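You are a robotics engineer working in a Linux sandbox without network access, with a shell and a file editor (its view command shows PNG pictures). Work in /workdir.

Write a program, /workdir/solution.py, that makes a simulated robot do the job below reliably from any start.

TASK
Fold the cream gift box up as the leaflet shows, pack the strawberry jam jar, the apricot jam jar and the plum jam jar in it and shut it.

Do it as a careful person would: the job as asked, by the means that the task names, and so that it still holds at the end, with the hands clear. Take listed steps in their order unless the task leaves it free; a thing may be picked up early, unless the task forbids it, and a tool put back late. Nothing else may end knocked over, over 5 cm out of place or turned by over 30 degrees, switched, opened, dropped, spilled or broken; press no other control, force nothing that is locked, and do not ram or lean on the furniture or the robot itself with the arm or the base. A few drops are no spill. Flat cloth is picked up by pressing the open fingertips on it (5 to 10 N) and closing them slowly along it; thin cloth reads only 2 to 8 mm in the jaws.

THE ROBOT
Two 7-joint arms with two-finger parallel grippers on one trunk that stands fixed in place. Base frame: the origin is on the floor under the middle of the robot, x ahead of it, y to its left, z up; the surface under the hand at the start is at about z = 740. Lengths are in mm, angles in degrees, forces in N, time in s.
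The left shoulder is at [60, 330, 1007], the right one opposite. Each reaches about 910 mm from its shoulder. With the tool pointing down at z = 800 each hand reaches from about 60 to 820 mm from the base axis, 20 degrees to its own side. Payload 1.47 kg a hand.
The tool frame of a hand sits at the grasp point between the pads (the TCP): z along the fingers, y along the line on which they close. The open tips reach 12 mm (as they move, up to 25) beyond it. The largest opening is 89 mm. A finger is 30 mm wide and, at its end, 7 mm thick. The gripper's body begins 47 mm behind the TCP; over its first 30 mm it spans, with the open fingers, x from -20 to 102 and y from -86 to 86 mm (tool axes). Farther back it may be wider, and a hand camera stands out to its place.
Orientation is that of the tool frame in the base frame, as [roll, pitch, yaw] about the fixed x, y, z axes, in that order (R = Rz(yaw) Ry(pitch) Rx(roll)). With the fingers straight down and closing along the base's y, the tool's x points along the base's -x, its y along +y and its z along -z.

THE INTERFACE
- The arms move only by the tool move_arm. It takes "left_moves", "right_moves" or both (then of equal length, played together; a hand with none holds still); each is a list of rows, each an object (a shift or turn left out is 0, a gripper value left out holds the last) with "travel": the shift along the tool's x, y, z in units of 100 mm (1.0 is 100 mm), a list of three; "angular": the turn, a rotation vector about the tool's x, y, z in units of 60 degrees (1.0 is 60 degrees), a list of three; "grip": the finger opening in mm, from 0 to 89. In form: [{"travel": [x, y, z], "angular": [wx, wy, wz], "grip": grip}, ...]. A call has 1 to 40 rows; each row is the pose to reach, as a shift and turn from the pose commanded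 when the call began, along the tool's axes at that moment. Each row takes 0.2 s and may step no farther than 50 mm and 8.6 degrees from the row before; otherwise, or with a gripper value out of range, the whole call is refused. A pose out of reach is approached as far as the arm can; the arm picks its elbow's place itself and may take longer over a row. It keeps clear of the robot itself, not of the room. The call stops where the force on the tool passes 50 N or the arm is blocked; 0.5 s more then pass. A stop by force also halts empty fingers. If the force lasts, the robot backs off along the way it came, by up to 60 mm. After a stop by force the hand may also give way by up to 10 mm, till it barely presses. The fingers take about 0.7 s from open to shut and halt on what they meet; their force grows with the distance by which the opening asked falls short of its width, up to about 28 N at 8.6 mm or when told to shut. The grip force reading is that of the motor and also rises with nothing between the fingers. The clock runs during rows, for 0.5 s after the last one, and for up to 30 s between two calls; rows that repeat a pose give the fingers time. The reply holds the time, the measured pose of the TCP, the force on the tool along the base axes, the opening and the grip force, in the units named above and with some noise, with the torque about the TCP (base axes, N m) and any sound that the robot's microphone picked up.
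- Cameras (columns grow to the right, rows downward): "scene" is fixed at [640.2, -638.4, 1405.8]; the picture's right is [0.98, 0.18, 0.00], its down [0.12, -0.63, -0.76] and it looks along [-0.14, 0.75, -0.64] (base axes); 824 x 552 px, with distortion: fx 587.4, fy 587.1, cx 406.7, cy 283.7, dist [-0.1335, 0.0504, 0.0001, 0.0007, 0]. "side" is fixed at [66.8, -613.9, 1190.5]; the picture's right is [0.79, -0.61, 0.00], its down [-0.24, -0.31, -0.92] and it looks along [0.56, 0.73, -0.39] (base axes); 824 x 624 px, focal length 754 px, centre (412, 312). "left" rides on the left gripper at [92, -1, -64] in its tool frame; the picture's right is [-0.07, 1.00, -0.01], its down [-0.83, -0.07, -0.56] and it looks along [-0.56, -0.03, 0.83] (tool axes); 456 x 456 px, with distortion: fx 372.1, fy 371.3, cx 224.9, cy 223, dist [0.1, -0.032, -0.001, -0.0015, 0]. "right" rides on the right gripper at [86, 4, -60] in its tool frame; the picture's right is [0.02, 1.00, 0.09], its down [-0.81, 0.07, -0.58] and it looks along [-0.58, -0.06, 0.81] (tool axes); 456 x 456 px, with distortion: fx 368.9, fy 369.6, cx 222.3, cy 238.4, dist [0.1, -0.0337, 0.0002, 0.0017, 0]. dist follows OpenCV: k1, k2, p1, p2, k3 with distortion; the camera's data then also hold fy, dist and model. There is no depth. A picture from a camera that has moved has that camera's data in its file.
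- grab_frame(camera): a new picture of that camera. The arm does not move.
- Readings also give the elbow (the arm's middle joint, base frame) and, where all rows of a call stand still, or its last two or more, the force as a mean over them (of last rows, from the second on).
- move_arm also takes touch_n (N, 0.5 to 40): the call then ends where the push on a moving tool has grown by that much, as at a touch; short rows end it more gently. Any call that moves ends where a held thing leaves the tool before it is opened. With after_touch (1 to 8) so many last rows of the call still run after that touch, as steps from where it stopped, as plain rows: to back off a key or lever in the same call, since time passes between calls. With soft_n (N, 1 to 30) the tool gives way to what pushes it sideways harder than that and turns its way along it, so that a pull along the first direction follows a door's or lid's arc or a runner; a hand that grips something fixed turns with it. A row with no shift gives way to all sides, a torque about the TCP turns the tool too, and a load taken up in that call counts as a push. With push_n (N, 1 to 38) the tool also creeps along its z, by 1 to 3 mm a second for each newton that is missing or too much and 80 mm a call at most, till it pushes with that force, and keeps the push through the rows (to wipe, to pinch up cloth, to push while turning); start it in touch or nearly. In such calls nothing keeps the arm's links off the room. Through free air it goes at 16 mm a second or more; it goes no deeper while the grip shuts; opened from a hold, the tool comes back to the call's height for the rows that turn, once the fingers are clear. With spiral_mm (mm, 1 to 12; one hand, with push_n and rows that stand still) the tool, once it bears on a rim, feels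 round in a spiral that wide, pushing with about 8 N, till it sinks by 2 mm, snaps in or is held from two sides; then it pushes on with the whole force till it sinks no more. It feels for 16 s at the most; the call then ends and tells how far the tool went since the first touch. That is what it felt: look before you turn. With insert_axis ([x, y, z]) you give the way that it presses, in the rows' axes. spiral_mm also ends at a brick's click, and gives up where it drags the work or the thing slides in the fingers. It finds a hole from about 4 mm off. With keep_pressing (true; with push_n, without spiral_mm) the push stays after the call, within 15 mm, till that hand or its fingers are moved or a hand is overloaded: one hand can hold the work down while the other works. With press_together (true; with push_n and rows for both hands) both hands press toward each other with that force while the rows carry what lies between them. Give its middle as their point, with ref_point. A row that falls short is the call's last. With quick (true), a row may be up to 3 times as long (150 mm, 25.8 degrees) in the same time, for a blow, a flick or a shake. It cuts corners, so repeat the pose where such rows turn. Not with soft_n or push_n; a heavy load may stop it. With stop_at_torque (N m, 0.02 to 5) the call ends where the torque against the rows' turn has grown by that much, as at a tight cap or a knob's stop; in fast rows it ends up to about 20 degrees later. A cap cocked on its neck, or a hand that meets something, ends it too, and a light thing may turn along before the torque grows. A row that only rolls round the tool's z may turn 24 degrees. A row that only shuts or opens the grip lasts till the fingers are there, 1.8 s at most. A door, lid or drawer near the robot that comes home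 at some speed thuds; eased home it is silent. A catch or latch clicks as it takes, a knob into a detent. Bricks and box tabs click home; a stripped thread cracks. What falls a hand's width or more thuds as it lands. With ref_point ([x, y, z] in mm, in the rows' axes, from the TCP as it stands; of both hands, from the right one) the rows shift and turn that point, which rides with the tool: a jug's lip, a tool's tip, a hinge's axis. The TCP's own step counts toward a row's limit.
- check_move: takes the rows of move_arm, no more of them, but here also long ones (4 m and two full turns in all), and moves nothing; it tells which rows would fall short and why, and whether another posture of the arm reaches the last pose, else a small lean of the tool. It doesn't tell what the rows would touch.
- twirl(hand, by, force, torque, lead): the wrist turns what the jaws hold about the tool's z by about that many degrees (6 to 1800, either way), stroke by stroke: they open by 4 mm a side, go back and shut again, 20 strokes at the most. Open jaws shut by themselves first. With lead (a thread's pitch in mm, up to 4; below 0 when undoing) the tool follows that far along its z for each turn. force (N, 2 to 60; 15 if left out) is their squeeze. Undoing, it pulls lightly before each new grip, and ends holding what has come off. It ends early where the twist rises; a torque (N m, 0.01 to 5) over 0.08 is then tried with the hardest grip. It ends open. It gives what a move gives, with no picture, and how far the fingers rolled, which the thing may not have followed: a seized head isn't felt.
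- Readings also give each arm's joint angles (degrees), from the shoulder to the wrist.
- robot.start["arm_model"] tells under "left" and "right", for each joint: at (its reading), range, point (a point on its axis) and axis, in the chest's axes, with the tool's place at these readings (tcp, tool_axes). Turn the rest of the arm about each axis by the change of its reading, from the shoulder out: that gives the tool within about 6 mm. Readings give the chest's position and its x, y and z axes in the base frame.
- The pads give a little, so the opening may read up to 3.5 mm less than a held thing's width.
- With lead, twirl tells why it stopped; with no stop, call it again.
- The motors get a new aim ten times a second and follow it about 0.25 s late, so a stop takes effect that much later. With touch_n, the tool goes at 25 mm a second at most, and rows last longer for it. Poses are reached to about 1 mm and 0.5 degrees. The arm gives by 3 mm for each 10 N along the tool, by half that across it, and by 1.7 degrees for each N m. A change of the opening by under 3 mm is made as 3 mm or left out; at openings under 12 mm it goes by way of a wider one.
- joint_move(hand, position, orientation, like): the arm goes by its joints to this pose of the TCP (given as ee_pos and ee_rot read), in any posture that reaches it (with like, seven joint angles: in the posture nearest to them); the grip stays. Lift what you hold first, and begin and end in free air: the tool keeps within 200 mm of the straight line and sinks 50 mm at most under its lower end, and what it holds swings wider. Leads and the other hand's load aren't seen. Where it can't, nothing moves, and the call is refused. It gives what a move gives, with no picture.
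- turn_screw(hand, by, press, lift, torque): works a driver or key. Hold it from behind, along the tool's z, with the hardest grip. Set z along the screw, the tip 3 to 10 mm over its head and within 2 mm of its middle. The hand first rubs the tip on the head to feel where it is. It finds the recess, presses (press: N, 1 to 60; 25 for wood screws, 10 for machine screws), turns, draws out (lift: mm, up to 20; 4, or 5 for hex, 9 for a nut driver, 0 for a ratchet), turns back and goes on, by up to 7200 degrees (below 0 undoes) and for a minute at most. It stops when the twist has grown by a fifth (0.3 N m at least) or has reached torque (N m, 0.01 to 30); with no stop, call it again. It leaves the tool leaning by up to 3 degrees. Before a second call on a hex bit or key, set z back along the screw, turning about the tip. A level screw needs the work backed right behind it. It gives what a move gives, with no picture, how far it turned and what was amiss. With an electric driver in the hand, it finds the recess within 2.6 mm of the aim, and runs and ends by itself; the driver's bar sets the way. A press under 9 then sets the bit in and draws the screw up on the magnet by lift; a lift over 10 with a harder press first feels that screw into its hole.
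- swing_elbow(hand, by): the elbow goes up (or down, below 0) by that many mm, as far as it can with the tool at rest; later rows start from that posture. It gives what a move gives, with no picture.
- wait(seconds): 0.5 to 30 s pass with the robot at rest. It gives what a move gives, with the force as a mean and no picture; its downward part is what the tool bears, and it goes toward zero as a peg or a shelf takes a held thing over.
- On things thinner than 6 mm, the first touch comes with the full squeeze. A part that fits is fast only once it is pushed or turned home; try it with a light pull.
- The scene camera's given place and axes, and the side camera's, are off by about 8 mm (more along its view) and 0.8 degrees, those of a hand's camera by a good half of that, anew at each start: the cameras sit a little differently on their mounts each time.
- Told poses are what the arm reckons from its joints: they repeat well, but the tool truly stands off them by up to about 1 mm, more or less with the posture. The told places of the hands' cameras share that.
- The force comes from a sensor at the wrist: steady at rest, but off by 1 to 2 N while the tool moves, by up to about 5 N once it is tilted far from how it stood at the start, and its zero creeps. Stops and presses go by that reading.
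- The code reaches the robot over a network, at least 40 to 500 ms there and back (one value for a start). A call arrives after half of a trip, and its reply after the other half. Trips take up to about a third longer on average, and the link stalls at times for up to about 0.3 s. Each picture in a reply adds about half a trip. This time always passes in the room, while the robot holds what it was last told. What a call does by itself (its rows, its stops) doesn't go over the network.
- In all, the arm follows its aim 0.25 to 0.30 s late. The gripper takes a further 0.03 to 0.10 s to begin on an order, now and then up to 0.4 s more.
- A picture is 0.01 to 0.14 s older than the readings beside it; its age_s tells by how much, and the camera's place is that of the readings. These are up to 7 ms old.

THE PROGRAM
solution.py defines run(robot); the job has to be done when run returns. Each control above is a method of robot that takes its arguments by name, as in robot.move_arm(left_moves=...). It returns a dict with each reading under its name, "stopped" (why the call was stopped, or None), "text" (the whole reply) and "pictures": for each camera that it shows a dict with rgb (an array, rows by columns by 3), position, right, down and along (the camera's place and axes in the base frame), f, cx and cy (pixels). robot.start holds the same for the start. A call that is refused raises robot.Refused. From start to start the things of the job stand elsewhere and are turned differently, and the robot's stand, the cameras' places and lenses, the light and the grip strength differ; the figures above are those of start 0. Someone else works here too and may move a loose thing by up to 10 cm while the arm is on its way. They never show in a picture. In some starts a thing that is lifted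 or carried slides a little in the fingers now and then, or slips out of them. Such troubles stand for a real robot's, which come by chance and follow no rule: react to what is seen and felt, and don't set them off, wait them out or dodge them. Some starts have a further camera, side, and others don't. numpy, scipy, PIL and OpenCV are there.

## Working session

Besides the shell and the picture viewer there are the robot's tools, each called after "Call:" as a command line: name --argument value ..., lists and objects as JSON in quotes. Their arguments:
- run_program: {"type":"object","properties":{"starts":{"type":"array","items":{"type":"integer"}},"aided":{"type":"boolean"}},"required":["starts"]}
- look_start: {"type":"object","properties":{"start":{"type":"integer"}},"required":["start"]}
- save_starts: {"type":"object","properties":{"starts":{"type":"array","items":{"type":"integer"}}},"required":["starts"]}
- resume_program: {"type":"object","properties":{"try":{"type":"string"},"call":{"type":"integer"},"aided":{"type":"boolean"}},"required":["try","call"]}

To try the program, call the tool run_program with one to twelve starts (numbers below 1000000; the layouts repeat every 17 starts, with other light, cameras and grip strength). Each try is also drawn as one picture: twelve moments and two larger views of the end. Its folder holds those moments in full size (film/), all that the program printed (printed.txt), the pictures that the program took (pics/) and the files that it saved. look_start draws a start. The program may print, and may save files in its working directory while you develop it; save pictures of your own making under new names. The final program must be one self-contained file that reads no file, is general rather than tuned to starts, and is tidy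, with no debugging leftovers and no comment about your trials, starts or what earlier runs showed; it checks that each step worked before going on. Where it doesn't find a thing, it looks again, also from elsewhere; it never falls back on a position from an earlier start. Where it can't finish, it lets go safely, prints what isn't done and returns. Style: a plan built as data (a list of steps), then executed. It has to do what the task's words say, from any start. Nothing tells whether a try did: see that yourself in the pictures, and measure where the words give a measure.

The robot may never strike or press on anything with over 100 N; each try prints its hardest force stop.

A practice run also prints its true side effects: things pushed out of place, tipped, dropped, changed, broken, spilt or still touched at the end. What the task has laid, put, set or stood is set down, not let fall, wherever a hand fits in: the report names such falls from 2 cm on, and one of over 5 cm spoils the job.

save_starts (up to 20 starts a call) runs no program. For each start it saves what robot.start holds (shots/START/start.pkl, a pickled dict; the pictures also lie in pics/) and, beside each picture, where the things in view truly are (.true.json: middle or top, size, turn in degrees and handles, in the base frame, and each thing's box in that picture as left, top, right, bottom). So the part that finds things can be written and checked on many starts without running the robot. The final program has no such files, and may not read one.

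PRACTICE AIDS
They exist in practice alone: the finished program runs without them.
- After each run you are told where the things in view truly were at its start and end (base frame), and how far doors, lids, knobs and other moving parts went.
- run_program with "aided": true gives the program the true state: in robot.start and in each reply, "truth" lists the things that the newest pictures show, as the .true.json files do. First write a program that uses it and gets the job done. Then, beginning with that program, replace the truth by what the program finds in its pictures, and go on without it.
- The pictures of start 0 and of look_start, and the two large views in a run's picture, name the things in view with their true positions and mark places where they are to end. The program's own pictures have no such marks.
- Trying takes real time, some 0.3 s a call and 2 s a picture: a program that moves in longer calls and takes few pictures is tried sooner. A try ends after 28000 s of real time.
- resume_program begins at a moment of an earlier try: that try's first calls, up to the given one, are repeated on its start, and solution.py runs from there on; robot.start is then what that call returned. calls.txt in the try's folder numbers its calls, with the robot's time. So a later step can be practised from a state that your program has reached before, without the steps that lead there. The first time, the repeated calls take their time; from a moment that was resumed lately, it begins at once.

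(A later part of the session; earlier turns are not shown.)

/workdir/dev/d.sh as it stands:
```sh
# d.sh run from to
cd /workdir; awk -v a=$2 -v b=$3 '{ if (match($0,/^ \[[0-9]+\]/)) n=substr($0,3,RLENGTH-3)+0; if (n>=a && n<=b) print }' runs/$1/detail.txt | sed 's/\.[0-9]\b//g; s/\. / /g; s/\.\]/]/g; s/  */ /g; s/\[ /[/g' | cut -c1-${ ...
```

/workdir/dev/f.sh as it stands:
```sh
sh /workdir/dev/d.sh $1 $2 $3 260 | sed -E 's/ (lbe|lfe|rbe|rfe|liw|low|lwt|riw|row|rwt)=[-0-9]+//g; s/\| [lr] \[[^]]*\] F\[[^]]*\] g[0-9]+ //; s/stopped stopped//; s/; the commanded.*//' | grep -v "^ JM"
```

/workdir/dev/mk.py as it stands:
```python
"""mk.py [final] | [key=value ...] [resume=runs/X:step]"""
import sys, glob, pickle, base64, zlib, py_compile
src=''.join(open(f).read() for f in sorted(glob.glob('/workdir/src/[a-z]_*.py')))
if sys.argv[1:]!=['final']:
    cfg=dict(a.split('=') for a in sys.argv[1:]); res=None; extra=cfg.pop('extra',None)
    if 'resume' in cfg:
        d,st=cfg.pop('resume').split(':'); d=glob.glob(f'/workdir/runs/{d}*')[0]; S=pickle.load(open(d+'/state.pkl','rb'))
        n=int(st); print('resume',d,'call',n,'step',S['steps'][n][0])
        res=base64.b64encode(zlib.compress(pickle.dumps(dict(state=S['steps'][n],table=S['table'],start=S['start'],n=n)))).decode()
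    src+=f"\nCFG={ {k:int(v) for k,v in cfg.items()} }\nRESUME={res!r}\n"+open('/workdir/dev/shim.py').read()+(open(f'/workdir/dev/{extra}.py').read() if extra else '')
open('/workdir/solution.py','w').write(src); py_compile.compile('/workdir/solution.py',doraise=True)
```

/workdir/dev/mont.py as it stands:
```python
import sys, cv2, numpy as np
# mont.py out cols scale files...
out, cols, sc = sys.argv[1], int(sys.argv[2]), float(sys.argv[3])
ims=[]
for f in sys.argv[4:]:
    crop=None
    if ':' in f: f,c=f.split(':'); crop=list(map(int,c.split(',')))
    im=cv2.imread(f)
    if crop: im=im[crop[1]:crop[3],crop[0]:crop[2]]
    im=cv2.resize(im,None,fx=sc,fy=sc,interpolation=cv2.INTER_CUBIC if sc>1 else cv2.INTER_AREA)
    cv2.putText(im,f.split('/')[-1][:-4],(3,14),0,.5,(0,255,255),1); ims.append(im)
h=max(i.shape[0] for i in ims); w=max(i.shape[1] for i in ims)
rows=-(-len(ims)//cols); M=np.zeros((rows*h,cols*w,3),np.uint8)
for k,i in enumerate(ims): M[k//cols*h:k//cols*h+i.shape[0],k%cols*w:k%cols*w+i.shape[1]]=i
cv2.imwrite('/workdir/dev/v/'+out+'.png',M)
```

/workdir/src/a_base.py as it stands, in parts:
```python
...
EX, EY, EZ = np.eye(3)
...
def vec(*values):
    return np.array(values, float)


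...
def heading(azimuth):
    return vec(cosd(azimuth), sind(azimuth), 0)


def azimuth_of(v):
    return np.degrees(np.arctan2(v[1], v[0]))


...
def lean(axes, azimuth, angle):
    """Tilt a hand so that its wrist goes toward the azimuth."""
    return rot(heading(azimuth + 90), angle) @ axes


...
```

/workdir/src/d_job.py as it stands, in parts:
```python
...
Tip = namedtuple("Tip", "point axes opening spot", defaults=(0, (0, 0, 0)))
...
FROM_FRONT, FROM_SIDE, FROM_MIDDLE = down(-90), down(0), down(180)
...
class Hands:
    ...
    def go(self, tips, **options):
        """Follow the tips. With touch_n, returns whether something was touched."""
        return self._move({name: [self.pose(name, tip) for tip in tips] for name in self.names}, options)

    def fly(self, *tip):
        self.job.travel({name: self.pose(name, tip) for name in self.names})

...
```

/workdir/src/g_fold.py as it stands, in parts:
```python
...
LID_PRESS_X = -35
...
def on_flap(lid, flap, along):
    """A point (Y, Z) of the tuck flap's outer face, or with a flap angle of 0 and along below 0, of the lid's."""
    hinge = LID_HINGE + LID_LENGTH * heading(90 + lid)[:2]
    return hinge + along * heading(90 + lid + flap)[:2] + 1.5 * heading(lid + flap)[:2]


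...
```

```bash
cd /workdir && F() { sh dev/f.sh $1 $2 $3 | sed -E 's/ (llw|rlw)=[-0-9]+//g' | grep -v "^ !!"; }; F 069_start9 726 735; F 069_start12 637 645; F 069_start16 590 612 | grep -A8 "tuck flap"; echo; sh dev/f.sh 069_start11 635 662; echo; sh dev/f.sh 069_start10 655 684 | grep -v "^ !! [Je]"
```

```text
 [726] 1131 |*r [149 -39 245] F[-0 1 -0] g0 bw=90 @455,39,742/-91/0
 [727] 1134 |*r [0 60 240] F[-0 0 -0] g0 bw=90 @455,39,742/-91/0
 [728] 1136 |*r [0 59 223] F[-0 1 -0] g0 bw=90 @455,39,742/-91/0
 [729] 1138 |*r [0 60 220] F[-0 0 0] g0 bw=90 @455,39,742/-91/0
 [730] 1144 |*r [-1 -14 147] F[0 -1 2] g0 fw=90 l=53 tf=6 @524,40,742/-90/0
 [731] 1146 |*r [-0 -17 202] F[-0 0 -1] g0 fw=90 l=23 @524,40,742/-90/0
 [732] 1147 |*r [-0 -16 232 ] F[-0 1 -1] g0 bw=91 fw=90 l=23 @524,40,742/-90/0
 [733] 1151 |*r [109 -0 239] F[-0 0 -0] g49 fw=90 l=23 @524,40,742/-90/0
 [734] 1153 | r [109 -0 239] F[-0 1 -0] g49 fw=90 l=23 @524,40,742/-90/0
 loc 765 0.29 err[-69 -0 0 -1] l=5(23) tf=59(1)
34 [738] t=1153 back the box
 [637] 1154 |*r [149 -39 245] F[-0 -1 0] g0 bw=90 @443,50,739/-88/0
 [638] 1156 |*r [0 58 240] F[0 -1 1] g0 bw=90 @443,50,739/-88/0
 [639] 1159 |*r [0 58 223] F[0 -1 0] g0 bw=90 @443,50,739/-88/0
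 [640] 1161 |*r [0 59 220] F[0 -1 1] g0 bw=90 @443,50,739/-88/0
 [641] 1168 |*r [-0 -14 147] F[0 -4 4] g0 fw=90 l=53 tf=7 @511,52,739/-88/0
 [642] 1170 |*r [-0 -16 202] F[0 -1 0] g0 fw=90 l=24 @511,52,739/-88/0
 [643] 1171 |*r [-0 -17 232] F[0 -1 0] g0 fw=90 l=24 @511,52,739/-88/0
 [644] 1175 |*r [109 -0 240] F[-0 -1 1] g50 fw=90 l=24 @511,52,739/-88/0
 [645] 1177 | r [109 -0 240] F[-0 -1 0] g50 fw=90 l=24 @511,52,739/-88/0
 loc 650 0.29 err[-67 -0 -0 -1] l=7(24) tf=42(1)
34 [649] t=1177 back the box

 [636] 870 |*l [111 104 70] F[0 0 0] g0 bw=90 fw=89 llw=89 rlw=90 tf=52 @466,-40,746/-88/0
 [637] 872 |*l [43 88 38] F[0 0 0] g0 bw=90 fw=89 llw=89 rlw=90 tf=52 @466,-40,746/-88/0
 [638] 875 |*l [41 71 37] F[0 1 0] g0 bw=90 fw=89 llw=89 rlw=90 tf=52 @464,-40,746/-88/0
 [639] 876 | r [110 -0 239] F[-0 -0 -0] g50 bw=90 fw=89 llw=89 rlw=90 tf=52 @464,-40,746/-88/0
 loc 498 0.87 err[-0 0 0 -0] 
35 [643] t=876 shut the lid
 [644] 880 |*r [-34 31 220] F[-0 -0 -0] g35 bw=90 fw=89 llw=89 rlw=90 tf=52 @464,-40,746/-88/0
 [645] 884 |*r [-35 -18 142] F[1 -1 5] g53 bw=91 fw=89 llw=89 l=23 rlw=90 tf=74 @464,-40,746/-88/0
 [646] 886 |*r [-35 -26 118] F[1 -2 5] g54 bw=91 fw=89 llw=89 l=30 rlw=90 tf=86 @464,-40,746/-88/0
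 [647] 888 |*r [-36 -25 108] F[1 -4 8] g50 bw=91 fw=89 llw=89 l=32 rlw=90 tf=90 @465,-39,746/-88/0
 [648] 890 |*r [-36 -23 102 ] F[-0 -4 6] g45 bw=91 fw=89 llw=89 l=32 rlw=90 tf=94 @465,-39,746/-88/0
 !! 648  in row 4 (right hand): the held thing left the tool
 [649] 890 |*r [-36 -21 101] F[1 -5 8] g46 bw=90 fw=89 llw=89 l=32 rlw=90 tf=91 @465,-39,746/-88/0
 [650] 892 |*r [-36 -23 92] F[0 -5 7] g44 bw=90 fw=89 llw=89 l=37 rlw=90 tf=90 @465,-39,746/-88/0
 [651] 893 |*r [-37 -25 85] F[-0 -5 6] g44 bw=90 fw=89 llw=89 l=42 rlw=90 tf=91 @465,-39,746/-88/0
 [652] 895 |*r [-37 -28 77] F[0 -7 7] g44 bw=90 fw=89 llw=89 l=47 rlw=90 tf=90 @465,-39,746/-88/0
 [653] 896 |*r [-37 -31 71 ] F[0 -9 8] g48 bw=89 fw=90 llw=89 l=52 rlw=90 tf=88 @466,-38,746/-88/0
 [654] 898 |*r [-38 -40 76] F[0 -12 11 ] g51 bw=88 fw=89 llw=89 l=53 rlw=90 tf=75 @466,-37,748/-89/2
 [655] 899 |*r [-39 -46 77] F[0 -19 15] g49 bw=88 fw=89 llw=89 l=68 rlw=90 tf=66 @466,-36,759/-88/13
 [656] 900 |*r [-39 -52 73] F[4 -29 20] g46 bw=88 fw=90 llw=89 l=84 rlw=90 tf=66 @469,-33,768/-84/23
 [657] 902 |*r [-40 -56 67 ] F[4 -35 23] g45 bw=84 fw=91 llw=89 l=88 rlw=90 tf=58 @472,-32,763/-84/18
 [658] 904 |*r [-36 -42 104] F[2 -8 8] g49 bw=90 fw=91 llw=89 l=66 rlw=90 tf=89 @459,-40,772/-83/27
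 [659] 905 |*r [-34 -41 190] F[-0 -0 -1 ] g48 bw=90 fw=91 llw=89 l=46 rlw=90 tf=52 @453,-43,746/-85/0
 [660] 908 |*r [110 -68 149] F[-0 -0 -0] g60 bw=90 llw=89 l=46 rlw=90 tf=52 @453,-43,746/-85/0
 [661] 910 | r [110 -68 148] F[-0 -0 -0] g60 bw=90 llw=89 l=46 rlw=90 tf=52 @453,-43,746/-85/0
 loc 267 0.82 err[-0 -0 0 0] l=47(46)

 [655] 999 | r [110 0 240] F[-0 -0 0] g49 llw=88 rlw=98 tf=52 @629,-209,738/-75/0
 [656] 1001 |*l [111 103 69] F[-0 0 0] g0 bw=90 fw=90 llw=88 rlw=98 tf=52 @629,-209,738/-75/0
 [657] 1002 |*l [41 88 38] F[-0 0 0] g0 bw=90 fw=90 llw=88 rlw=98 tf=52 @629,-209,738/-75/0
 [658] 1004 |*l [42 71 37] F[-0 0 0] g0 bw=90 fw=90 llw=88 rlw=98 tf=52 @627,-209,738/-74/0
 [659] 1006 | r [110 1 240] F[-0 -0 -0] g49 bw=90 fw=90 llw=88 rlw=98 tf=52 @627,-210,738/-74/0
 loc 434 0.72 err[-2 0 -0 0] 
35 [663] t=1006 shut the lid
 [664] 1010 |*r [-35 31 220] F[-0 -0 -0] g34 bw=90 fw=90 llw=88 rlw=98 tf=52 @626,-210,738/-73/0
 [665] 1014 |*r [-35 -17 142] F[0 -2 5] g54 bw=91 fw=90 llw=88 l=23 rlw=98 tf=74 @626,-210,738/-74/0
 [666] 1016 |*r [-35 -25 119] F[0 -2 6 ] g55 bw=91 fw=90 llw=88 l=30 rlw=98 tf=86 @626,-209,738/-74/0
 [667] 1018 |*r [-35 -23 107] F[-0 -3 7] g53 bw=91 fw=90 llw=88 l=32 rlw=98 tf=88 @627,-209,738/-74/0
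 [668] 1021 |*r [-35 -22 102] F[0 -3 6] g47 bw=91 fw=90 llw=88 l=32 rlw=98 tf=92 @627,-209,738/-74/0
 !! 668  in row 4 (right hand): the held thing left the tool
 [669] 1022 |*r [-35 -22 100] F[0 -4 8] g48 bw=91 fw=90 llw=88 l=32 rlw=98 tf=89 @627,-209,738/-74/0
 [670] 1024 |*r [-35 -24 92] F[0 -4 6] g45 bw=91 fw=90 llw=88 l=38 rlw=98 tf=93 @627,-209,738/-74/0
 !! 670  in row 4 (right hand): the held thing left the tool
 [671] 1025 |*r [-36 -22 93 ] F[0 -5 8 ] g45 bw=90 fw=90 llw=88 l=37 rlw=98 tf=97 @627,-208,738/-74/0
 [672] 1027 |*r [-36 -25 85] F[-0 -6 7] g44 bw=90 fw=90 llw=88 l=42 rlw=98 tf=97 @627,-208,738/-74/0
 !! 672  in row 4 (right hand): the held thing left the tool
 [673] 1028 |*r [-36 -24 84] F[-0 -6 7] g44 bw=90 fw=90 llw=88 l=43 rlw=98 tf=101 @628,-208,738/-74/0
 [674] 1030 |*r [-36 -26 77] F[0 -7 7] g44 bw=90 fw=90 llw=88 l=49 rlw=98 tf=100 @629,-207,738/-75/0
 [675] 1031 |*r [-37 -29 71] F[0 -9 9] g47 bw=89 fw=90 llw=88 l=53 rlw=98 tf=97 @629,-207,738/-74/0
 [676] 1032 |*r [-36 -40 74] F[1 -11 10] g51 bw=87 fw=89 llw=88 l=58 rlw=98 tf=82 @628,-207,742/-74/5
 [677] 1034 |*r [-38 -42 76] F[-0 -17 14] g49 bw=87 fw=89 llw=88 l=72 rlw=98 tf=77 @629,-205,754/-73/17
 [678] 1035 |*r [-37 -44 76] F[2 -27 23] g48 bw=86 fw=90 llw=89 l=83 rlw=98 tf=70 @634,-203,760/-69/24
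 [679] 1037 |*r [-36 -45 71] F[5 -31 26] g48 bw=84 fw=91 llw=89 l=89 rlw=98 tf=54 @637,-202,760/-67/24
 [680] 1039 |*r [-35 -41 102] F[0 -4 3] g53 bw=89 fw=91 llw=88 l=62 rlw=98 tf=69 @624,-212,752/-70/15
 [681] 1040 |*r [-35 -41 184] F[-0 -0 0 ] g48 bw=89 fw=91 llw=88 l=38 rlw=98 tf=56 @622,-212,738/-70/0
 !! 681  in row 3 (right hand): the held thing left the tool
 [682] 1041 |*r [-34 -42 192] F[-0 -0 0] g47 bw=89 fw=91 llw=88 l=38 rlw=98 tf=56 @622,-212,738/-70/0
 [683] 1046 |*r [109 -69 149] F[-0 -0 0] g59 bw=89 llw=88 l=38 rlw=98 tf=56 @622,-212,738/-70/0
 [684] 1048 | r [109 -69 150] F[-0 -0 0] g59 bw=89 llw=88 l=38 rlw=98 tf=56 @622,-212,738/-70/0
 loc 350 0.82 err[2 -0 -0 0] l=39(38)
```

```bash
cd /workdir && cat > dev/x_tuck.py <<'E'

def tuck_in(hands):
    def steering(lid, flap, more=0):
        front = on_flap(lid, flap, 34)
        span = on_flap(lid, 0, -34) - heading(lid)[:2] - front
        tilt, opening = (azimuth_of(span), np.linalg.norm(span)) if azimuth_of(span) > 0 else (0, min(span[0], 50))
        return Tip(vec(LID_PRESS_X, front[0] + more, front[1]), lean(FROM_MIDDLE, -90, tilt), opening,
                   (0, -opening / 2, 0))
    first = steering(7, 56)
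    hands.fly(*first._replace(point=first.point + 35 * EZ))
    for s in (first, steering(15,59), steering(23, 62), steering(30,65), steering(38, 68), steering(47,80)):
        hands.go([s], step=8)
        hands.job.robot.grab_frame(camera='scene'); hands.job.robot.grab_frame(camera='right')
    raise SystemExit
E
python3 dev/mk.py resume=069_start11:643 extra=x_tuck
```

```text
resume /workdir/runs/069_start11 call 643 step 35
```

Call:
resume_program --try "runs/069_start11" --call 643 --aided true

```text
start 11: the program ran to its end; ended at 889 s after 19 calls; force stops 1, the hardest at 50 N; side effects: jam box back is still touched; jam box flap is still touched; picture: runs/070_start11/film.png
truly, at the start (base frame, mm): cream gift box middle [464.0, -59.0, 748.0], turned -70.0 degrees; strawberry jam jar middle [569.0, 200.0, 767.0], turned 38.0 degrees; cream gift box inside top [468.0, -58.0, 749.0], turned -70.0 degrees; apricot jam jar middle [447.0, 229.0, 767.0], turned 104.0 degrees; plum jam jar middle [472.0, 292.0, 767.0], turned -53.0 degrees; cream gift box front wall middle [384.0, -88.0, 748.0], turned to 0.0 degrees (shut 90.0, open 0.0); cream gift box right outer wall middle [505.0, -174.0, 748.0], turned to -0.0 degrees (shut 90.0, open 0.0); cream gift box right front ear middle [424.0, -196.0, 748.0], turned to -0.0 degrees (shut 90.0, open 0.0); cream gift box right wall top middle [516.0, -205.0, 748.0], turned to 0.0 degrees (shut 90.0, open 0.0); cream gift box back wall middle [545.0, -30.0, 748.0], turned to -0.0 degrees (shut 90.0, open 0.0); cream gift box right back ear middle [582.0, -139.0, 748.0], turned to 0.0 degrees (shut 90.0, open 0.0); cream gift box right inner wall middle [527.0, -235.0, 748.0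], turned to 0.0 degrees (shut 90.0, open 0.0); cream gift box left front ear middle [346.0, 20.0, 748.0], turned to -0.0 degrees (shut 90.0, open 0.0); cream gift box left outer wall middle [422.0, 56.0, 748.0], turned to -0.0 degrees (shut 90.0, open 0.0); cream gift box left back ear middle [504.0, 77.0, 748.0], turned to 0.0 degrees (shut 90.0, open 0.0); cream gift box left wall top middle [411.0, 86.0, 748.0], turned to 0.0 degrees (shut 90.0, open 0.0)
truly, at the end (base frame, mm): cream gift box middle [465.0, -39.0, 748.0], turned -89.0 degrees; strawberry jam jar middle [449.0, -76.0, 770.0], turned 8.0 degrees; cream gift box inside top [469.0, -39.0, 749.0], turned -89.0 degrees; apricot jam jar middle [488.0, -40.0, 770.0], turned 35.0 degrees; plum jam jar middle [447.0, -5.0, 770.0], turned -180.0 degrees; cream gift box tuck flap middle [441.0, -40.0, 889.0], turned to 85.7 degrees (shut 90.0, open 0.0); cream gift box back wall middle [520.0, -38.0, 777.0], turned to 91.3 degrees (shut 90.0, open 0.0); cream gift box lid middle [492.0, -39.0, 853.0], turned to 29.6 degrees (shut 90.0, open 0.0); cream gift box left lid wing middle [471.0, 43.0, 843.0], turned to 88.9 degrees (shut 90.0, open 0.0); cream gift box left wall top middle [462.0, 51.0, 806.0], turned to 91.6 degrees (shut 90.0, open 0.0); cream gift box left inner wall middle [463.0, 47.0, 777.0], turned to 87.7 degrees (shut 90.0, open 0.0); cream gift box left outer wall middle [462.0, 54.0, 777.0], turned to 89.5 degrees (shut 90.0, open 0.0); cream gift box left front ear middle [431.0, 50.0, 776.0], turned to 89.5 degrees (shut 90.0, open 0.0); cream gift box front wall middle [408.0, -41.0, 777.0], turned to 89.4 degrees (shut 90.0, open 0.0); cream gift box right lid wing middle [475.0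, -121.0, 843.0], turned to 89.9 degrees (shut 90.0, open 0.0); cream gift box right wall top middle [467.0, -130.0, 806.0], turned to 91.1 degrees (shut 90.0, open 0.0)
truly, parts that move: cream gift box front wall turns from 90 (shut) to 0 (open) degrees: 0 at the start, 0 to 162.2 on the way, 89.4 at the end; cream gift box right outer wall turns from 90 (shut) to 0 (open) degrees: -0 at the start, -0 to 90.4 on the way, 89.5 at the end; cream gift box right front ear turns from 90 (shut) to 0 (open) degrees: -0 at the start, -76.7 to 159.2 on the way, 89.5 at the end; cream gift box right wall top turns from 90 (shut) to 0 (open) degrees: 0 at the start, 0 to 99.1 on the way, 91.1 at the end; cream gift box back wall turns from 90 (shut) to 0 (open) degrees: -0 at the start, -0 to 163.2 on the way, 91.3 at the end; cream gift box right back ear turns from 90 (shut) to 0 (open) degrees: 0 at the start, -78.8 to 156 on the way, 89.5 at the end; cream gift box right inner wall turns from 90 (shut) to 0 (open) degrees: 0 at the start, 0 to 108.5 on the way, 88.2 at the end; cream gift box left front ear turns from 90 (shut) to 0 (open) degrees: -0 at the start, -76.7 to 162.7 on the way, 89.5 at the end
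```

```bash
cd /workdir && sh dev/f.sh 070_start11 643 680; ls runs/070_start11/pics | tail -14 | tr '\n' ' '; python3 dev/mont.py out 3 0.8 $(ls runs/070_start11/pics/*right.png | tail -6)
```

```text
 [644] 880 |*r [-35 31 220] F[0 -0 -0] g35 bw=90 fw=89 llw=89 tf=52 @464,-40,746/-88/0
 [645] 881 |*r [-34 30 184] F[-0 -0 -0] g35 bw=90 fw=89 llw=89 rlw=90 tf=52 @464,-40,746/-88/0
 [648] 883 |*r [-35 17 177] F[-0 -0 2] g41 bw=90 fw=89 llw=89 l=3 rlw=90 tf=56 @464,-40,746/-88/0
 [651] 884 |*r [-35 4 167] F[-0 -0 3] g48 bw=91 fw=89 llw=89 l=9 rlw=90 tf=72 @464,-40,746/-88/0
 [654] 886 |*r [-35 -6 157] F[0 -1 7 ] g52 bw=91 fw=89 llw=89 l=17 rlw=90 tf=72 @464,-40,746/-88/0
 [657] 888 |*r [-35 -18 141] F[1 -1 5] g53 bw=91 fw=89 llw=89 l=23 rlw=90 tf=76 @464,-40,746/-88/0
 [660] 889 |*r [-36 -26 118] F[1 -2 5] g53 bw=91 fw=89 llw=89 l=30 rlw=90 tf=86 @465,-40,746/-88/0
HALT
708_right.json 708_right.png 710_scene.json 710_scene.png 711_right.json 711_right.png 713_scene.json 713_scene.png 714_right.json 714_right.png 716_scene.json 716_scene.png 717_right.json 717_right.png 
```

View /workdir/dev/v/out.png

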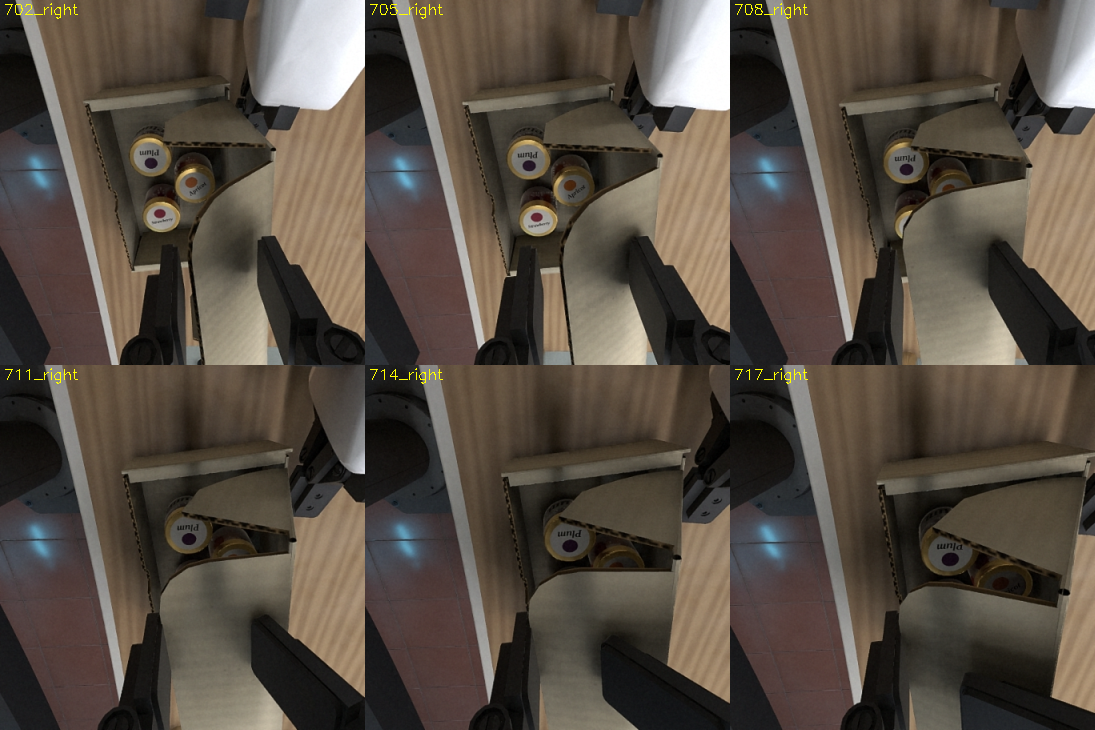

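```bash
cd /workdir && wc -l src/*.py && cat src/a_base.py src/b_model.py
```

```text
  283 src/a_base.py
  179 src/b_model.py
  324 src/c_vision.py
  209 src/d_job.py
  155 src/e_prepare.py
  194 src/f_jars.py
  412 src/g_fold.py
  135 src/h_plan.py
 1891 total
"""Fold a cardboard gift box, pack three jam jars in it and shut it.

Lengths are in mm, angles in degrees, forces in N. The box frame has its origin
on the table under the middle of the box's base, with X to the right, Y toward
the lid and Z up. Hand movements are written for the right hand in that frame
and are mirrored for the left hand. The steps of the job are listed in PLAN.
"""
import re
from collections import namedtuple

import cv2
import numpy as np
from scipy import ndimage
from scipy.spatial import cKDTree
from scipy.spatial.transform import Rotation

LEFT, RIGHT = "left", "right"
HANDS = (LEFT, RIGHT)
SIGN = {LEFT: -1, RIGHT: 1}
EX, EY, EZ = np.eye(3)


class Setback(Exception):
    """A step went wrong."""


# ---------------------------------------------------------------- geometry

def vec(*values):
    return np.array(values, float)


def unit(v):
    return np.asarray(v, float) / np.linalg.norm(v, axis=-1, keepdims=True)


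def sind(angle):
    return np.sin(np.radians(angle))


def cosd(angle):
    return np.cos(np.radians(angle))


def wrap(angle):
    return (angle + 180) % 360 - 180


def heading(azimuth):
    return vec(cosd(azimuth), sind(azimuth), 0)


def azimuth_of(v):
    return np.degrees(np.arctan2(v[1], v[0]))


def rot(axis, angle):
    x, y, z = unit(axis)
    cross = np.array([[0, -z, y], [z, 0, -x], [-y, x, 0]])
    return np.eye(3) + sind(angle) * cross + (1 - cosd(angle)) * cross @ cross


def down(azimuth):
    """Fingers straight down, with the hand's camera toward the azimuth."""
    x = heading(azimuth)
    return np.column_stack([x, np.cross(-EZ, x), -EZ])


def lean(axes, azimuth, angle):
    """Tilt a hand so that its wrist goes toward the azimuth."""
    return rot(heading(azimuth + 90), angle) @ axes


def swung(point, axes, pivot, axis, angle):
    """A point and orientation, turned about a hinge."""
    turn = rot(axis, angle)
    return vec(*pivot) + turn @ (vec(*point) - pivot), turn @ axes


def finger_reach(opening):
    """How far the fingertips stand beyond the TCP."""
    return np.sqrt(55 ** 2 - (opening / 2 - 9) ** 2) - 30


# ---------------------------------------------------------------- the robot

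Pose = namedtuple("Pose", "position axes opening")
ELBOW_DRIFT = {LEFT: 10, RIGHT: 25}
FREE_AIR = 930
WRIST_TO_TCP = 247
WRIST_OFFSET = 76
FULL_STRETCH = 630
HAND_BODY = [(0, 0, -85, 58), (-45, 0, -95, 30), (90, 0, -80, 32), (55, 0, -110, 20), (0, 0, -150, 45), (0, 0, -210, 45)]


def hand_spheres(pose, extra=HAND_BODY):
    """Spheres (x, y, z, radius) that cover a hand's fingers, and more that are given in the tool frame."""
    tip = finger_reach(pose.opening)
    parts = np.array([(x, side * (pose.opening / 2 + out), tip - up, radius) for side in (1, -1) for x in (8, -8)
                      for out, up, radius in ((3, 6, 10), (8, 20, 13), (13, 36, 16), (20, 58, 24))] + extra)
    return np.column_stack([pose.position + parts[:, :3] @ pose.axes.T, parts[:, 3]])


class Kinematics:
    """Forward and inverse kinematics of one arm."""

    def __init__(self, start, hand):
        model, chest = start["arm_model"][hand], vec(*start["chest position"])
        self.home = np.array(model["at"])
        self.points = np.array(model["point"]) + chest
        self.joint_axes = unit(model["axis"])
        self.tcp = vec(*model["tcp"]) + chest
        self.tool = Rotation.from_matrix(np.transpose(model["tool_axes"])).as_matrix()
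        self.shoulder = self.points[0]
        self.roll_sign = np.sign(self.joint_axes[6] @ self.tool[:, 2])

    def forward(self, joints):
        """The TCP, the tool's axes, and a point and the axis of each joint."""
        turn, shift, points, axes = np.eye(3), np.zeros(3), [], []
        for point, axis, angle in zip(self.points, self.joint_axes, joints - self.home):
            points.append(turn @ point + shift)
            axes.append(turn @ axis)
            own = rot(axis, angle)
            shift = shift + turn @ (point - own @ point)
            turn = turn @ own
        return turn @ self.tcp + shift, turn @ self.tool, np.array(points), np.array(axes)

    def stretch(self, position, axes):
        """How far the wrist's centre is from the shoulder, for a pose near the end of the arm's reach."""
        offset = position - WRIST_TO_TCP * axes[:, 2] - self.shoulder
        along = offset @ axes[:, 2]
        return np.hypot(along, np.linalg.norm(offset - along * axes[:, 2]) - WRIST_OFFSET)

    def reaching(self, pose, pivot):
        """The pose, leaned about the pivot toward the shoulder as far as the arm's length requires."""
        axis = np.cross(pose.axes[:, 2], pivot - self.shoulder)
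        for angle in np.arange(0, 25, 0.5):
            position, axes = swung(pose.position, pose.axes, pivot, axis, angle)
            if self.stretch(position, axes) < FULL_STRETCH:
                break
        return Pose(position, axes, pose.opening)

    def inverse(self, position, axes, swivel=0):
        """Joint angles with the elbow up and the upper arm rolled by the swivel."""
        wrist = position - WRIST_TO_TCP * axes[:, 2] - self.shoulder
        joints = vec(azimuth_of(wrist) * self.joint_axes[0][2] - swivel, 10, swivel, 100, 0, 70, 0)
        free = [0, 1, 3, 4, 5]
        for _ in range(30):
            tcp, tool, points, spins = self.forward(joints)
            error = np.r_[position - tcp, 300 * np.cross(tool[:, 2], axes[:, 2])]
            if np.linalg.norm(error) < 0.1:
                break
            tilts = spins - np.outer(spins @ tool[:, 2], tool[:, 2])
            jacobian = np.vstack([np.cross(spins, tcp - points).T, 300 * tilts.T])[:, free]
            step = np.degrees(np.linalg.solve(jacobian.T @ jacobian + 100 * np.eye(5), jacobian.T @ error))
            joints[free] += step * min(1, 20 / np.abs(step).max())
        joints[6] = azimuth_of((tool[:, 0] @ axes[:, 0], np.cross(tool[:, 0], axes[:, 0]) @ spins[6]))
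        return joints


class Rig:
    """Both arms, driven along poses in the base frame."""

    MAX_ROWS = 40

    def __init__(self, robot, start):
        self.robot = robot
        self.reply = robot.start
        self.arms = {hand: Kinematics(start, hand) for hand in HANDS}
        self.aim = {hand: self.pose(hand) for hand in HANDS}
        self.clicks = 0

    def pose(self, hand):
        axes = Rotation.from_euler("xyz", self.reply[hand + "_ee_rot"], degrees=True).as_matrix()
        return Pose(vec(*self.reply[hand + "_ee_pos"]), axes, self.reply[hand + "_grip_width"])

    def joints(self, hand):
        return vec(*self.reply[hand + "_joint angles"])

    def force(self, hand):
        return vec(*self.reply.get(hand + "_mean force", self.reply[hand + "_force"]))

    def adopt_measured_pose(self, hand):
        self.aim[hand] = self.pose(hand)._replace(opening=self.aim[hand].opening)

    def settle(self):
        self.reply = self.robot.wait(seconds=0.5)

    def move(self, paths, step=40, turn=8, rest=0, loaded=False, **options):
        """Follow one list of poses per hand. Returns why the arms were stopped, or None."""
        rows = self.interpolate(paths, step, turn)
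        rows += rows[-1:] * rest
        while rows:
            batch = rows[:self.MAX_ROWS]
            moves = {hand + "_moves": [self._relative(hand, row[hand]) for row in batch] for hand in paths}
            self.reply = self.robot.move_arm(**moves, **options)
            self.clicks += str(self.reply.get("heard")).count("click")
            self.aim.update(batch[-1])
            stopped = self.reply["stopped"]
            cut_short = stopped or "".join(str(note) for key, note in self.reply.items() if "out of reach" in key)
            if cut_short or "push_n" in options:
                for hand in paths:
                    self.adopt_measured_pose(hand)
            if stopped and (loaded or "held thing left" not in stopped):
                return stopped
            last = re.search(r"row (\d+)", cut_short)
            rows = rows[max(1, int(last.group(1)) - bool(stopped)) if last else len(batch):]
            rows = self.interpolate({hand: [row[hand] for row in rows] for hand in paths}, step + 1, turn + 0.5)
        return None

    def travel(self, goals, loaded=False, detour=lambda hand, path: path):
        """Go through free air, rolling each wrist the way that its range allows."""
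        for hand in goals:
            if np.linalg.norm(self.pose(hand).position - self.aim[hand].position) > 6:
                self.adopt_measured_pose(hand)
            self.tend_posture(hand, self.aim[hand])
        paths = {hand: detour(hand, self._route(hand, goal)) for hand, goal in goals.items()}
        by_wall = LEFT in goals and max(self.swivel(LEFT, self.aim[LEFT]), self.swivel(LEFT, goals[LEFT])) > 8
        pace = dict(loaded=True) if loaded else dict(step=70, turn=20, quick=True)
        for indices in np.array_split(range(max(map(len, paths.values()))), 3 if by_wall else 1):
            leg = {hand: [path[min(index, len(path) - 1)] for index in indices] for hand, path in paths.items()}
            if by_wall:
                self.tend_posture(LEFT, leg[LEFT][-1])
            stopped = self.move(leg, rest=1, **pace)
            if stopped:
                raise Setback(stopped)
        for hand, goal in goals.items():
            if np.linalg.norm(self.pose(hand).position - goal.position) > 25:
                raise Setback(f"the {hand} hand did not get to its place")

    def swivel(self, hand, pose):
        """The roll of the upper arm that keeps the left elbow off the wall beside it."""
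        if hand == RIGHT:
            return 0
        return np.clip(-1.1 * self.arms[hand].inverse(pose.position, pose.axes)[1], -8, 26)

    def tend_posture(self, hand, coming):
        """With the tool at rest, set the elbow for the coming pose and turn back a wrist that has flipped over."""
        (position, axes, _), joints, swivel = self.aim[hand], self.joints(hand), self.swivel(hand, coming)
        wanted = self.arms[hand].inverse(position, axes, swivel)
        drifted = abs(joints[2] - swivel) > ELBOW_DRIFT[hand] and np.abs(wanted - joints).max() < 70
        flipped = joints[5] < 0 < wanted[5] and position[2] > FREE_AIR
        if (drifted or flipped) and abs(wanted[6]) < 172:
            try:
                self.reply = self.robot.joint_move(
                    hand=hand, position=position.tolist(), like=wanted.tolist(),
                    orientation=Rotation.from_matrix(axes).as_euler("xyz", degrees=True).tolist())
            except self.robot.Refused:
                pass

    def _route(self, hand, goal):
        arm, start = self.arms[hand], self.aim[hand]
        normal = np.cross(start.axes[:, 2], goal.axes[:, 2]) + 1e-9
        tilt = azimuth_of((start.axes[:, 2] @ goal.axes[:, 2], np.linalg.norm(normal)))
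        roll = azimuth_of(((rot(normal, tilt) @ start.axes).T @ goal.axes)[:, 0])
        needed = (arm.inverse(goal.position, goal.axes)[6] - self.joints(hand)[6]) * arm.roll_sign
        roll += 360 * np.round((needed - roll) / 360)
        return [Pose(start.position + t * (goal.position - start.position),
                     rot(normal, t * tilt) @ start.axes @ rot(EZ, t * roll),
                     start.opening + t * (goal.opening - start.opening)) for t in (1 / 3, 2 / 3, 1)]

    def interpolate(self, paths, step, turn):
        rows, here = [], {hand: self.aim[hand] for hand in paths}
        for goals in zip(*paths.values()):
            there = dict(zip(paths, goals))
            shifts = {hand: there[hand].position - here[hand].position for hand in paths}
            turns = {hand: Rotation.from_matrix(here[hand].axes.T @ there[hand].axes).as_rotvec()
                     for hand in paths}
            count = max(max(np.linalg.norm(shifts[hand]) / step, np.degrees(np.linalg.norm(turns[hand])) / turn)
                        for hand in paths)
            for t in np.linspace(0, 1, max(1, int(np.ceil(count))) + 1)[1:]:
                rows.append({hand: Pose(here[hand].position + t * shifts[hand],
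                                        here[hand].axes @ Rotation.from_rotvec(t * turns[hand]).as_matrix(),
                                        (1 - t) * here[hand].opening + t * there[hand].opening)
                             for hand in paths})
            here = there
        return rows

    def _relative(self, hand, pose):
        position, axes, _ = self.aim[hand]
        return {"travel": (axes.T @ (pose.position - position) / 100).tolist(),
                "angular": (Rotation.from_matrix(axes.T @ pose.axes).as_rotvec(degrees=True) / 60).tolist(),
                "grip": float(np.clip(pose.opening, 0, 89))}


# ---------------------------------------------------------------- the box and the jars

CARD = 3.0
HALF_DEPTH = 56.5
SIDE_HINGE = 93.3
WALL_HEIGHT = 58.0
WALL_TOP = 7.0
LID_LENGTH = 109.7
FLAP_LENGTH = 51.0
WING_HINGE = 82.0
JAR_WIDTH = 43.0
JAR_HEIGHT = 40.0
LABEL_SHARE = 0.39

Panel = namedtuple("Panel", "name parent hinge outward outline cuts")


def corner_arc(centre, radius, start, end):
    return [tuple(centre + radius * heading(a)[:2]) for a in np.linspace(start, end, 5)]


def cut_blank():
    """The flat blank's panels, each with its hinge, outline and anticlockwise cut edges."""
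    def mirrored(line, sx, sy):
        return (np.array(line, float) * (sx, sy))[::sx * sy]

    def panel(name, parent, hinge, outward, cuts, sx=1, sy=1, corners=()):
        cuts = [mirrored(line, sx, sy) for line in cuts]
        points = np.vstack(cuts + [mirrored([corner], sx, sy) for corner in corners])
        outline = cv2.convexHull(points.astype(np.float32))[:, 0].astype(float)
        return Panel(name, parent, vec(hinge[0] * sx, hinge[1] * sy, CARD / 2),
                     vec(outward[0] * sx, outward[1] * sy, 0), outline, cuts)

    slot = [(84.2, 17.8), (84.2, 41.6), (88.8, 41.6), (88.8, 17.8), (84.2, 17.8)]
    slots = [mirrored(slot, sx, sy) for sx in (1, -1) for sy in (1, -1)]
    wall = [(90, HALF_DEPTH), (90, 114.3), (-90, 114.3), (-90, HALF_DEPTH)]
    rim = [(90, 114.3), (12, 114.3)]
    flap = [(77.5, 226), *corner_arc((55.5, 254), 22, 0, 90)]
    ear = [(93, 60.2), (138.5, 60.2), (142.1, 64.5), (142.1, 96.2), (118, 110.9), (93, 112)]
    wing = [(88, 118), (98, 122), (109.5, 132), (119.4, 144), (130.8, 163), (130.8, 200.8), (85, 216.5)]
    panels = [
        panel("base", None, (0, 0), (1, 0), slots, corners=[(x, y) for x in (93, -93) for y in (56.5, -56.5)]),
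        panel("front wall", "base", (0, HALF_DEPTH), (0, 1), [rim, mirrored(rim, -1, 1)], sy=-1, corners=wall),
        panel("back wall", "base", (0, HALF_DEPTH), (0, 1), [], corners=wall),
        panel("lid", "back wall", (0, 114.3), (0, 1), [], corners=[(x, y) for x in (82, -82) for y in (114.3, 224)]),
        panel("tuck flap", "lid", (0, 224), (0, 1), [[*flap, *mirrored(flap, -1, 1)]]),
    ]
    for side, sx in SIGN.items():
        outer, top = [(151.3, 57.5), (95, 57.5)], [(158.3, 53.8), (152, 53.8)]
        inner = [[(213.8, 42), (213.8, 50.8), (158.3, 53.8)], [(213.8, 0), (213.8, 17)]]
        panels += [
            panel(f"{side} front ear", "front wall", (90, 0), (1, 0), [ear], sx, -1),
            panel(f"{side} back ear", "back wall", (90, 0), (1, 0), [ear], sx),
            panel(f"{side} outer wall", "base", (SIDE_HINGE, 0), (1, 0), [outer, mirrored(outer, 1, -1)], sx),
            panel(f"{side} wall top", f"{side} outer wall", (151.3, 0), (1, 0), [top, mirrored(top, 1, -1)], sx),
            panel(f"{side} inner wall", f"{side} wall top", (158.3, 0), (1, 0),
                  inner + [mirrored(line, 1, -1) for line in inner], sx),
            panel(f"{side} lid wing", "lid", (WING_HINGE, 0), (1, 0), [wing], sx),
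        ]
    return panels


def sample_cuts(spacing=4):
    """Points along all cut edges: their panel's index, place and outward normal."""
    owners, points, normals = [], [], []
    for index, panel in enumerate(PANELS):
        for line in panel.cuts:
            for a, b in zip(line, line[1:]):
                count = max(1, round(np.linalg.norm(b - a) / spacing))
                for t in (np.arange(count) + 0.5) / count:
                    owners.append(index)
                    points.append(vec(*(a + t * (b - a)), CARD / 2))
                    normals.append(unit(vec(b[1] - a[1], a[0] - b[0], 0)))
    return np.array(owners), np.array(points), np.array(normals)


def sample_faces():
    """Points spread over all panels: their panel's index and place."""
    samples = [(index, *(centre + size * (point - centre)), CARD / 2)
               for index, panel in enumerate(PANELS) for centre in [panel.outline.mean(axis=0)]
               for a, b in zip(panel.outline, np.roll(panel.outline, 1, axis=0)) for size in (1, 0.7, 0.35)
               for point in np.linspace(a, b, 1 + int(size * np.linalg.norm(b - a) / 10), endpoint=False)]
    return np.array(samples)[:, 0].astype(int), np.array(samples)[:, 1:]


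PANELS = cut_blank()
PANEL_INDEX = {panel.name: index for index, panel in enumerate(PANELS)}
CUT_OWNER, CUT_POINT, CUT_NORMAL = sample_cuts()
FACE_OWNER, FACE_POINT = sample_faces()


class Model:
    """A thing with edges, described by named values."""

    def __init__(self, state):
        self.state = state

    def __getitem__(self, name):
        return self.state.get(name, 0.0)

    def changed(self, values):
        return type(self)({**self.state, **values})

    @property
    def origin(self):
        return vec(self["x"], self["y"], self["z"])


class Jar(Model):
    """An upright jar: the middle of its lid ("x", "y", "z") and its "width". Its edge is the lid label's."""

    def cut_edges(self, eye):
        normals = np.array([heading(azimuth) for azimuth in range(0, 360, 10)])
        return self.origin + LABEL_SHARE * self["width"] * normals, normals, np.tile(EZ, (len(normals), 1))

    def hides(self, eye, points):
        return np.zeros(len(points), bool)

    def surface(self):
        return self.origin + [self["width"] / 2 * heading(azimuth) - drop * EZ
                              for azimuth in range(0, 360, 30) for drop in (0, 15, 30)]


class Box(Model):
    """Where the box is ("x", "y", "z", "yaw") and how far each panel is folded."""

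    @property
    def axes(self):
        return rot(EZ, self["yaw"])

    def to_base(self, points):
        return self.origin + np.asarray(points, float) @ self.axes.T

    def from_base(self, points):
        return (points - self.origin) @ self.axes

    def loose_panels(self):
        """The bent panels that the rolled side walls do not hold fast."""
        rolled = [side for side in HANDS if self[f"{side} inner wall"] > 85]
        fast = [f"{side} {part}" for side in rolled
                for part in ("outer wall", "wall top", "inner wall", "front ear", "back ear")]
        fast += ["front wall", "back wall"] * (len(rolled) == 2)
        return [name for name in PANEL_INDEX if name in self.state and name not in fast]

    def placements(self):
        """The turn and shift that take each flat panel to its place in the base frame."""
        turns, shifts = [self.axes], [self.origin]
        for panel in PANELS[1:]:
            parent = PANEL_INDEX[panel.parent]
            fold = rot(vec(panel.outward[1], -panel.outward[0], 0), self[panel.name])
            turns.append(turns[parent] @ fold)
            shifts.append(shifts[parent] + turns[parent] @ (panel.hinge - fold @ panel.hinge))
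        return np.array(turns), np.array(shifts)

    def surface(self):
        turns, shifts = self.placements()
        return np.einsum("nij,nj->ni", turns[FACE_OWNER], FACE_POINT) + shifts[FACE_OWNER]

    def cut_edges(self, eye):
        """Points of the cut edges on the faces turned to the eye, their normals and those of the faces."""
        turns, shifts = self.placements()
        turns = turns[CUT_OWNER]
        points = np.einsum("nij,nj->ni", turns, CUT_POINT) + shifts[CUT_OWNER]
        faces = turns[:, :, 2] * np.sign(np.sum(turns[:, :, 2] * (eye - points), axis=1, keepdims=True))
        return points + faces * CARD / 2, np.einsum("nij,nj->ni", turns, CUT_NORMAL), faces

    def hides(self, eye, points, margin=2):
        """Which of the points lie behind a panel, seen from the eye."""
        hidden = np.zeros(len(points), bool)
        for panel, turn, shift in zip(PANELS, *self.placements()):
            start, ends = (eye - shift) @ turn - CARD / 2 * EZ, (points - shift) @ turn - CARD / 2 * EZ
            behind = ends[:, 2] * np.sign(start[2]) < -1
            share = start[2] / np.where(behind, start[2] - ends[:, 2], 1)
            crossings = (start + share[:, None] * (ends - start))[:, :2]
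            sides = unit(np.roll(panel.outline, -1, axis=0) - panel.outline) @ [[0, -1], [1, 0]]
            hidden |= behind & np.all(crossings @ sides.T - np.sum(sides * panel.outline, axis=1) < margin, axis=1)
        return hidden
```

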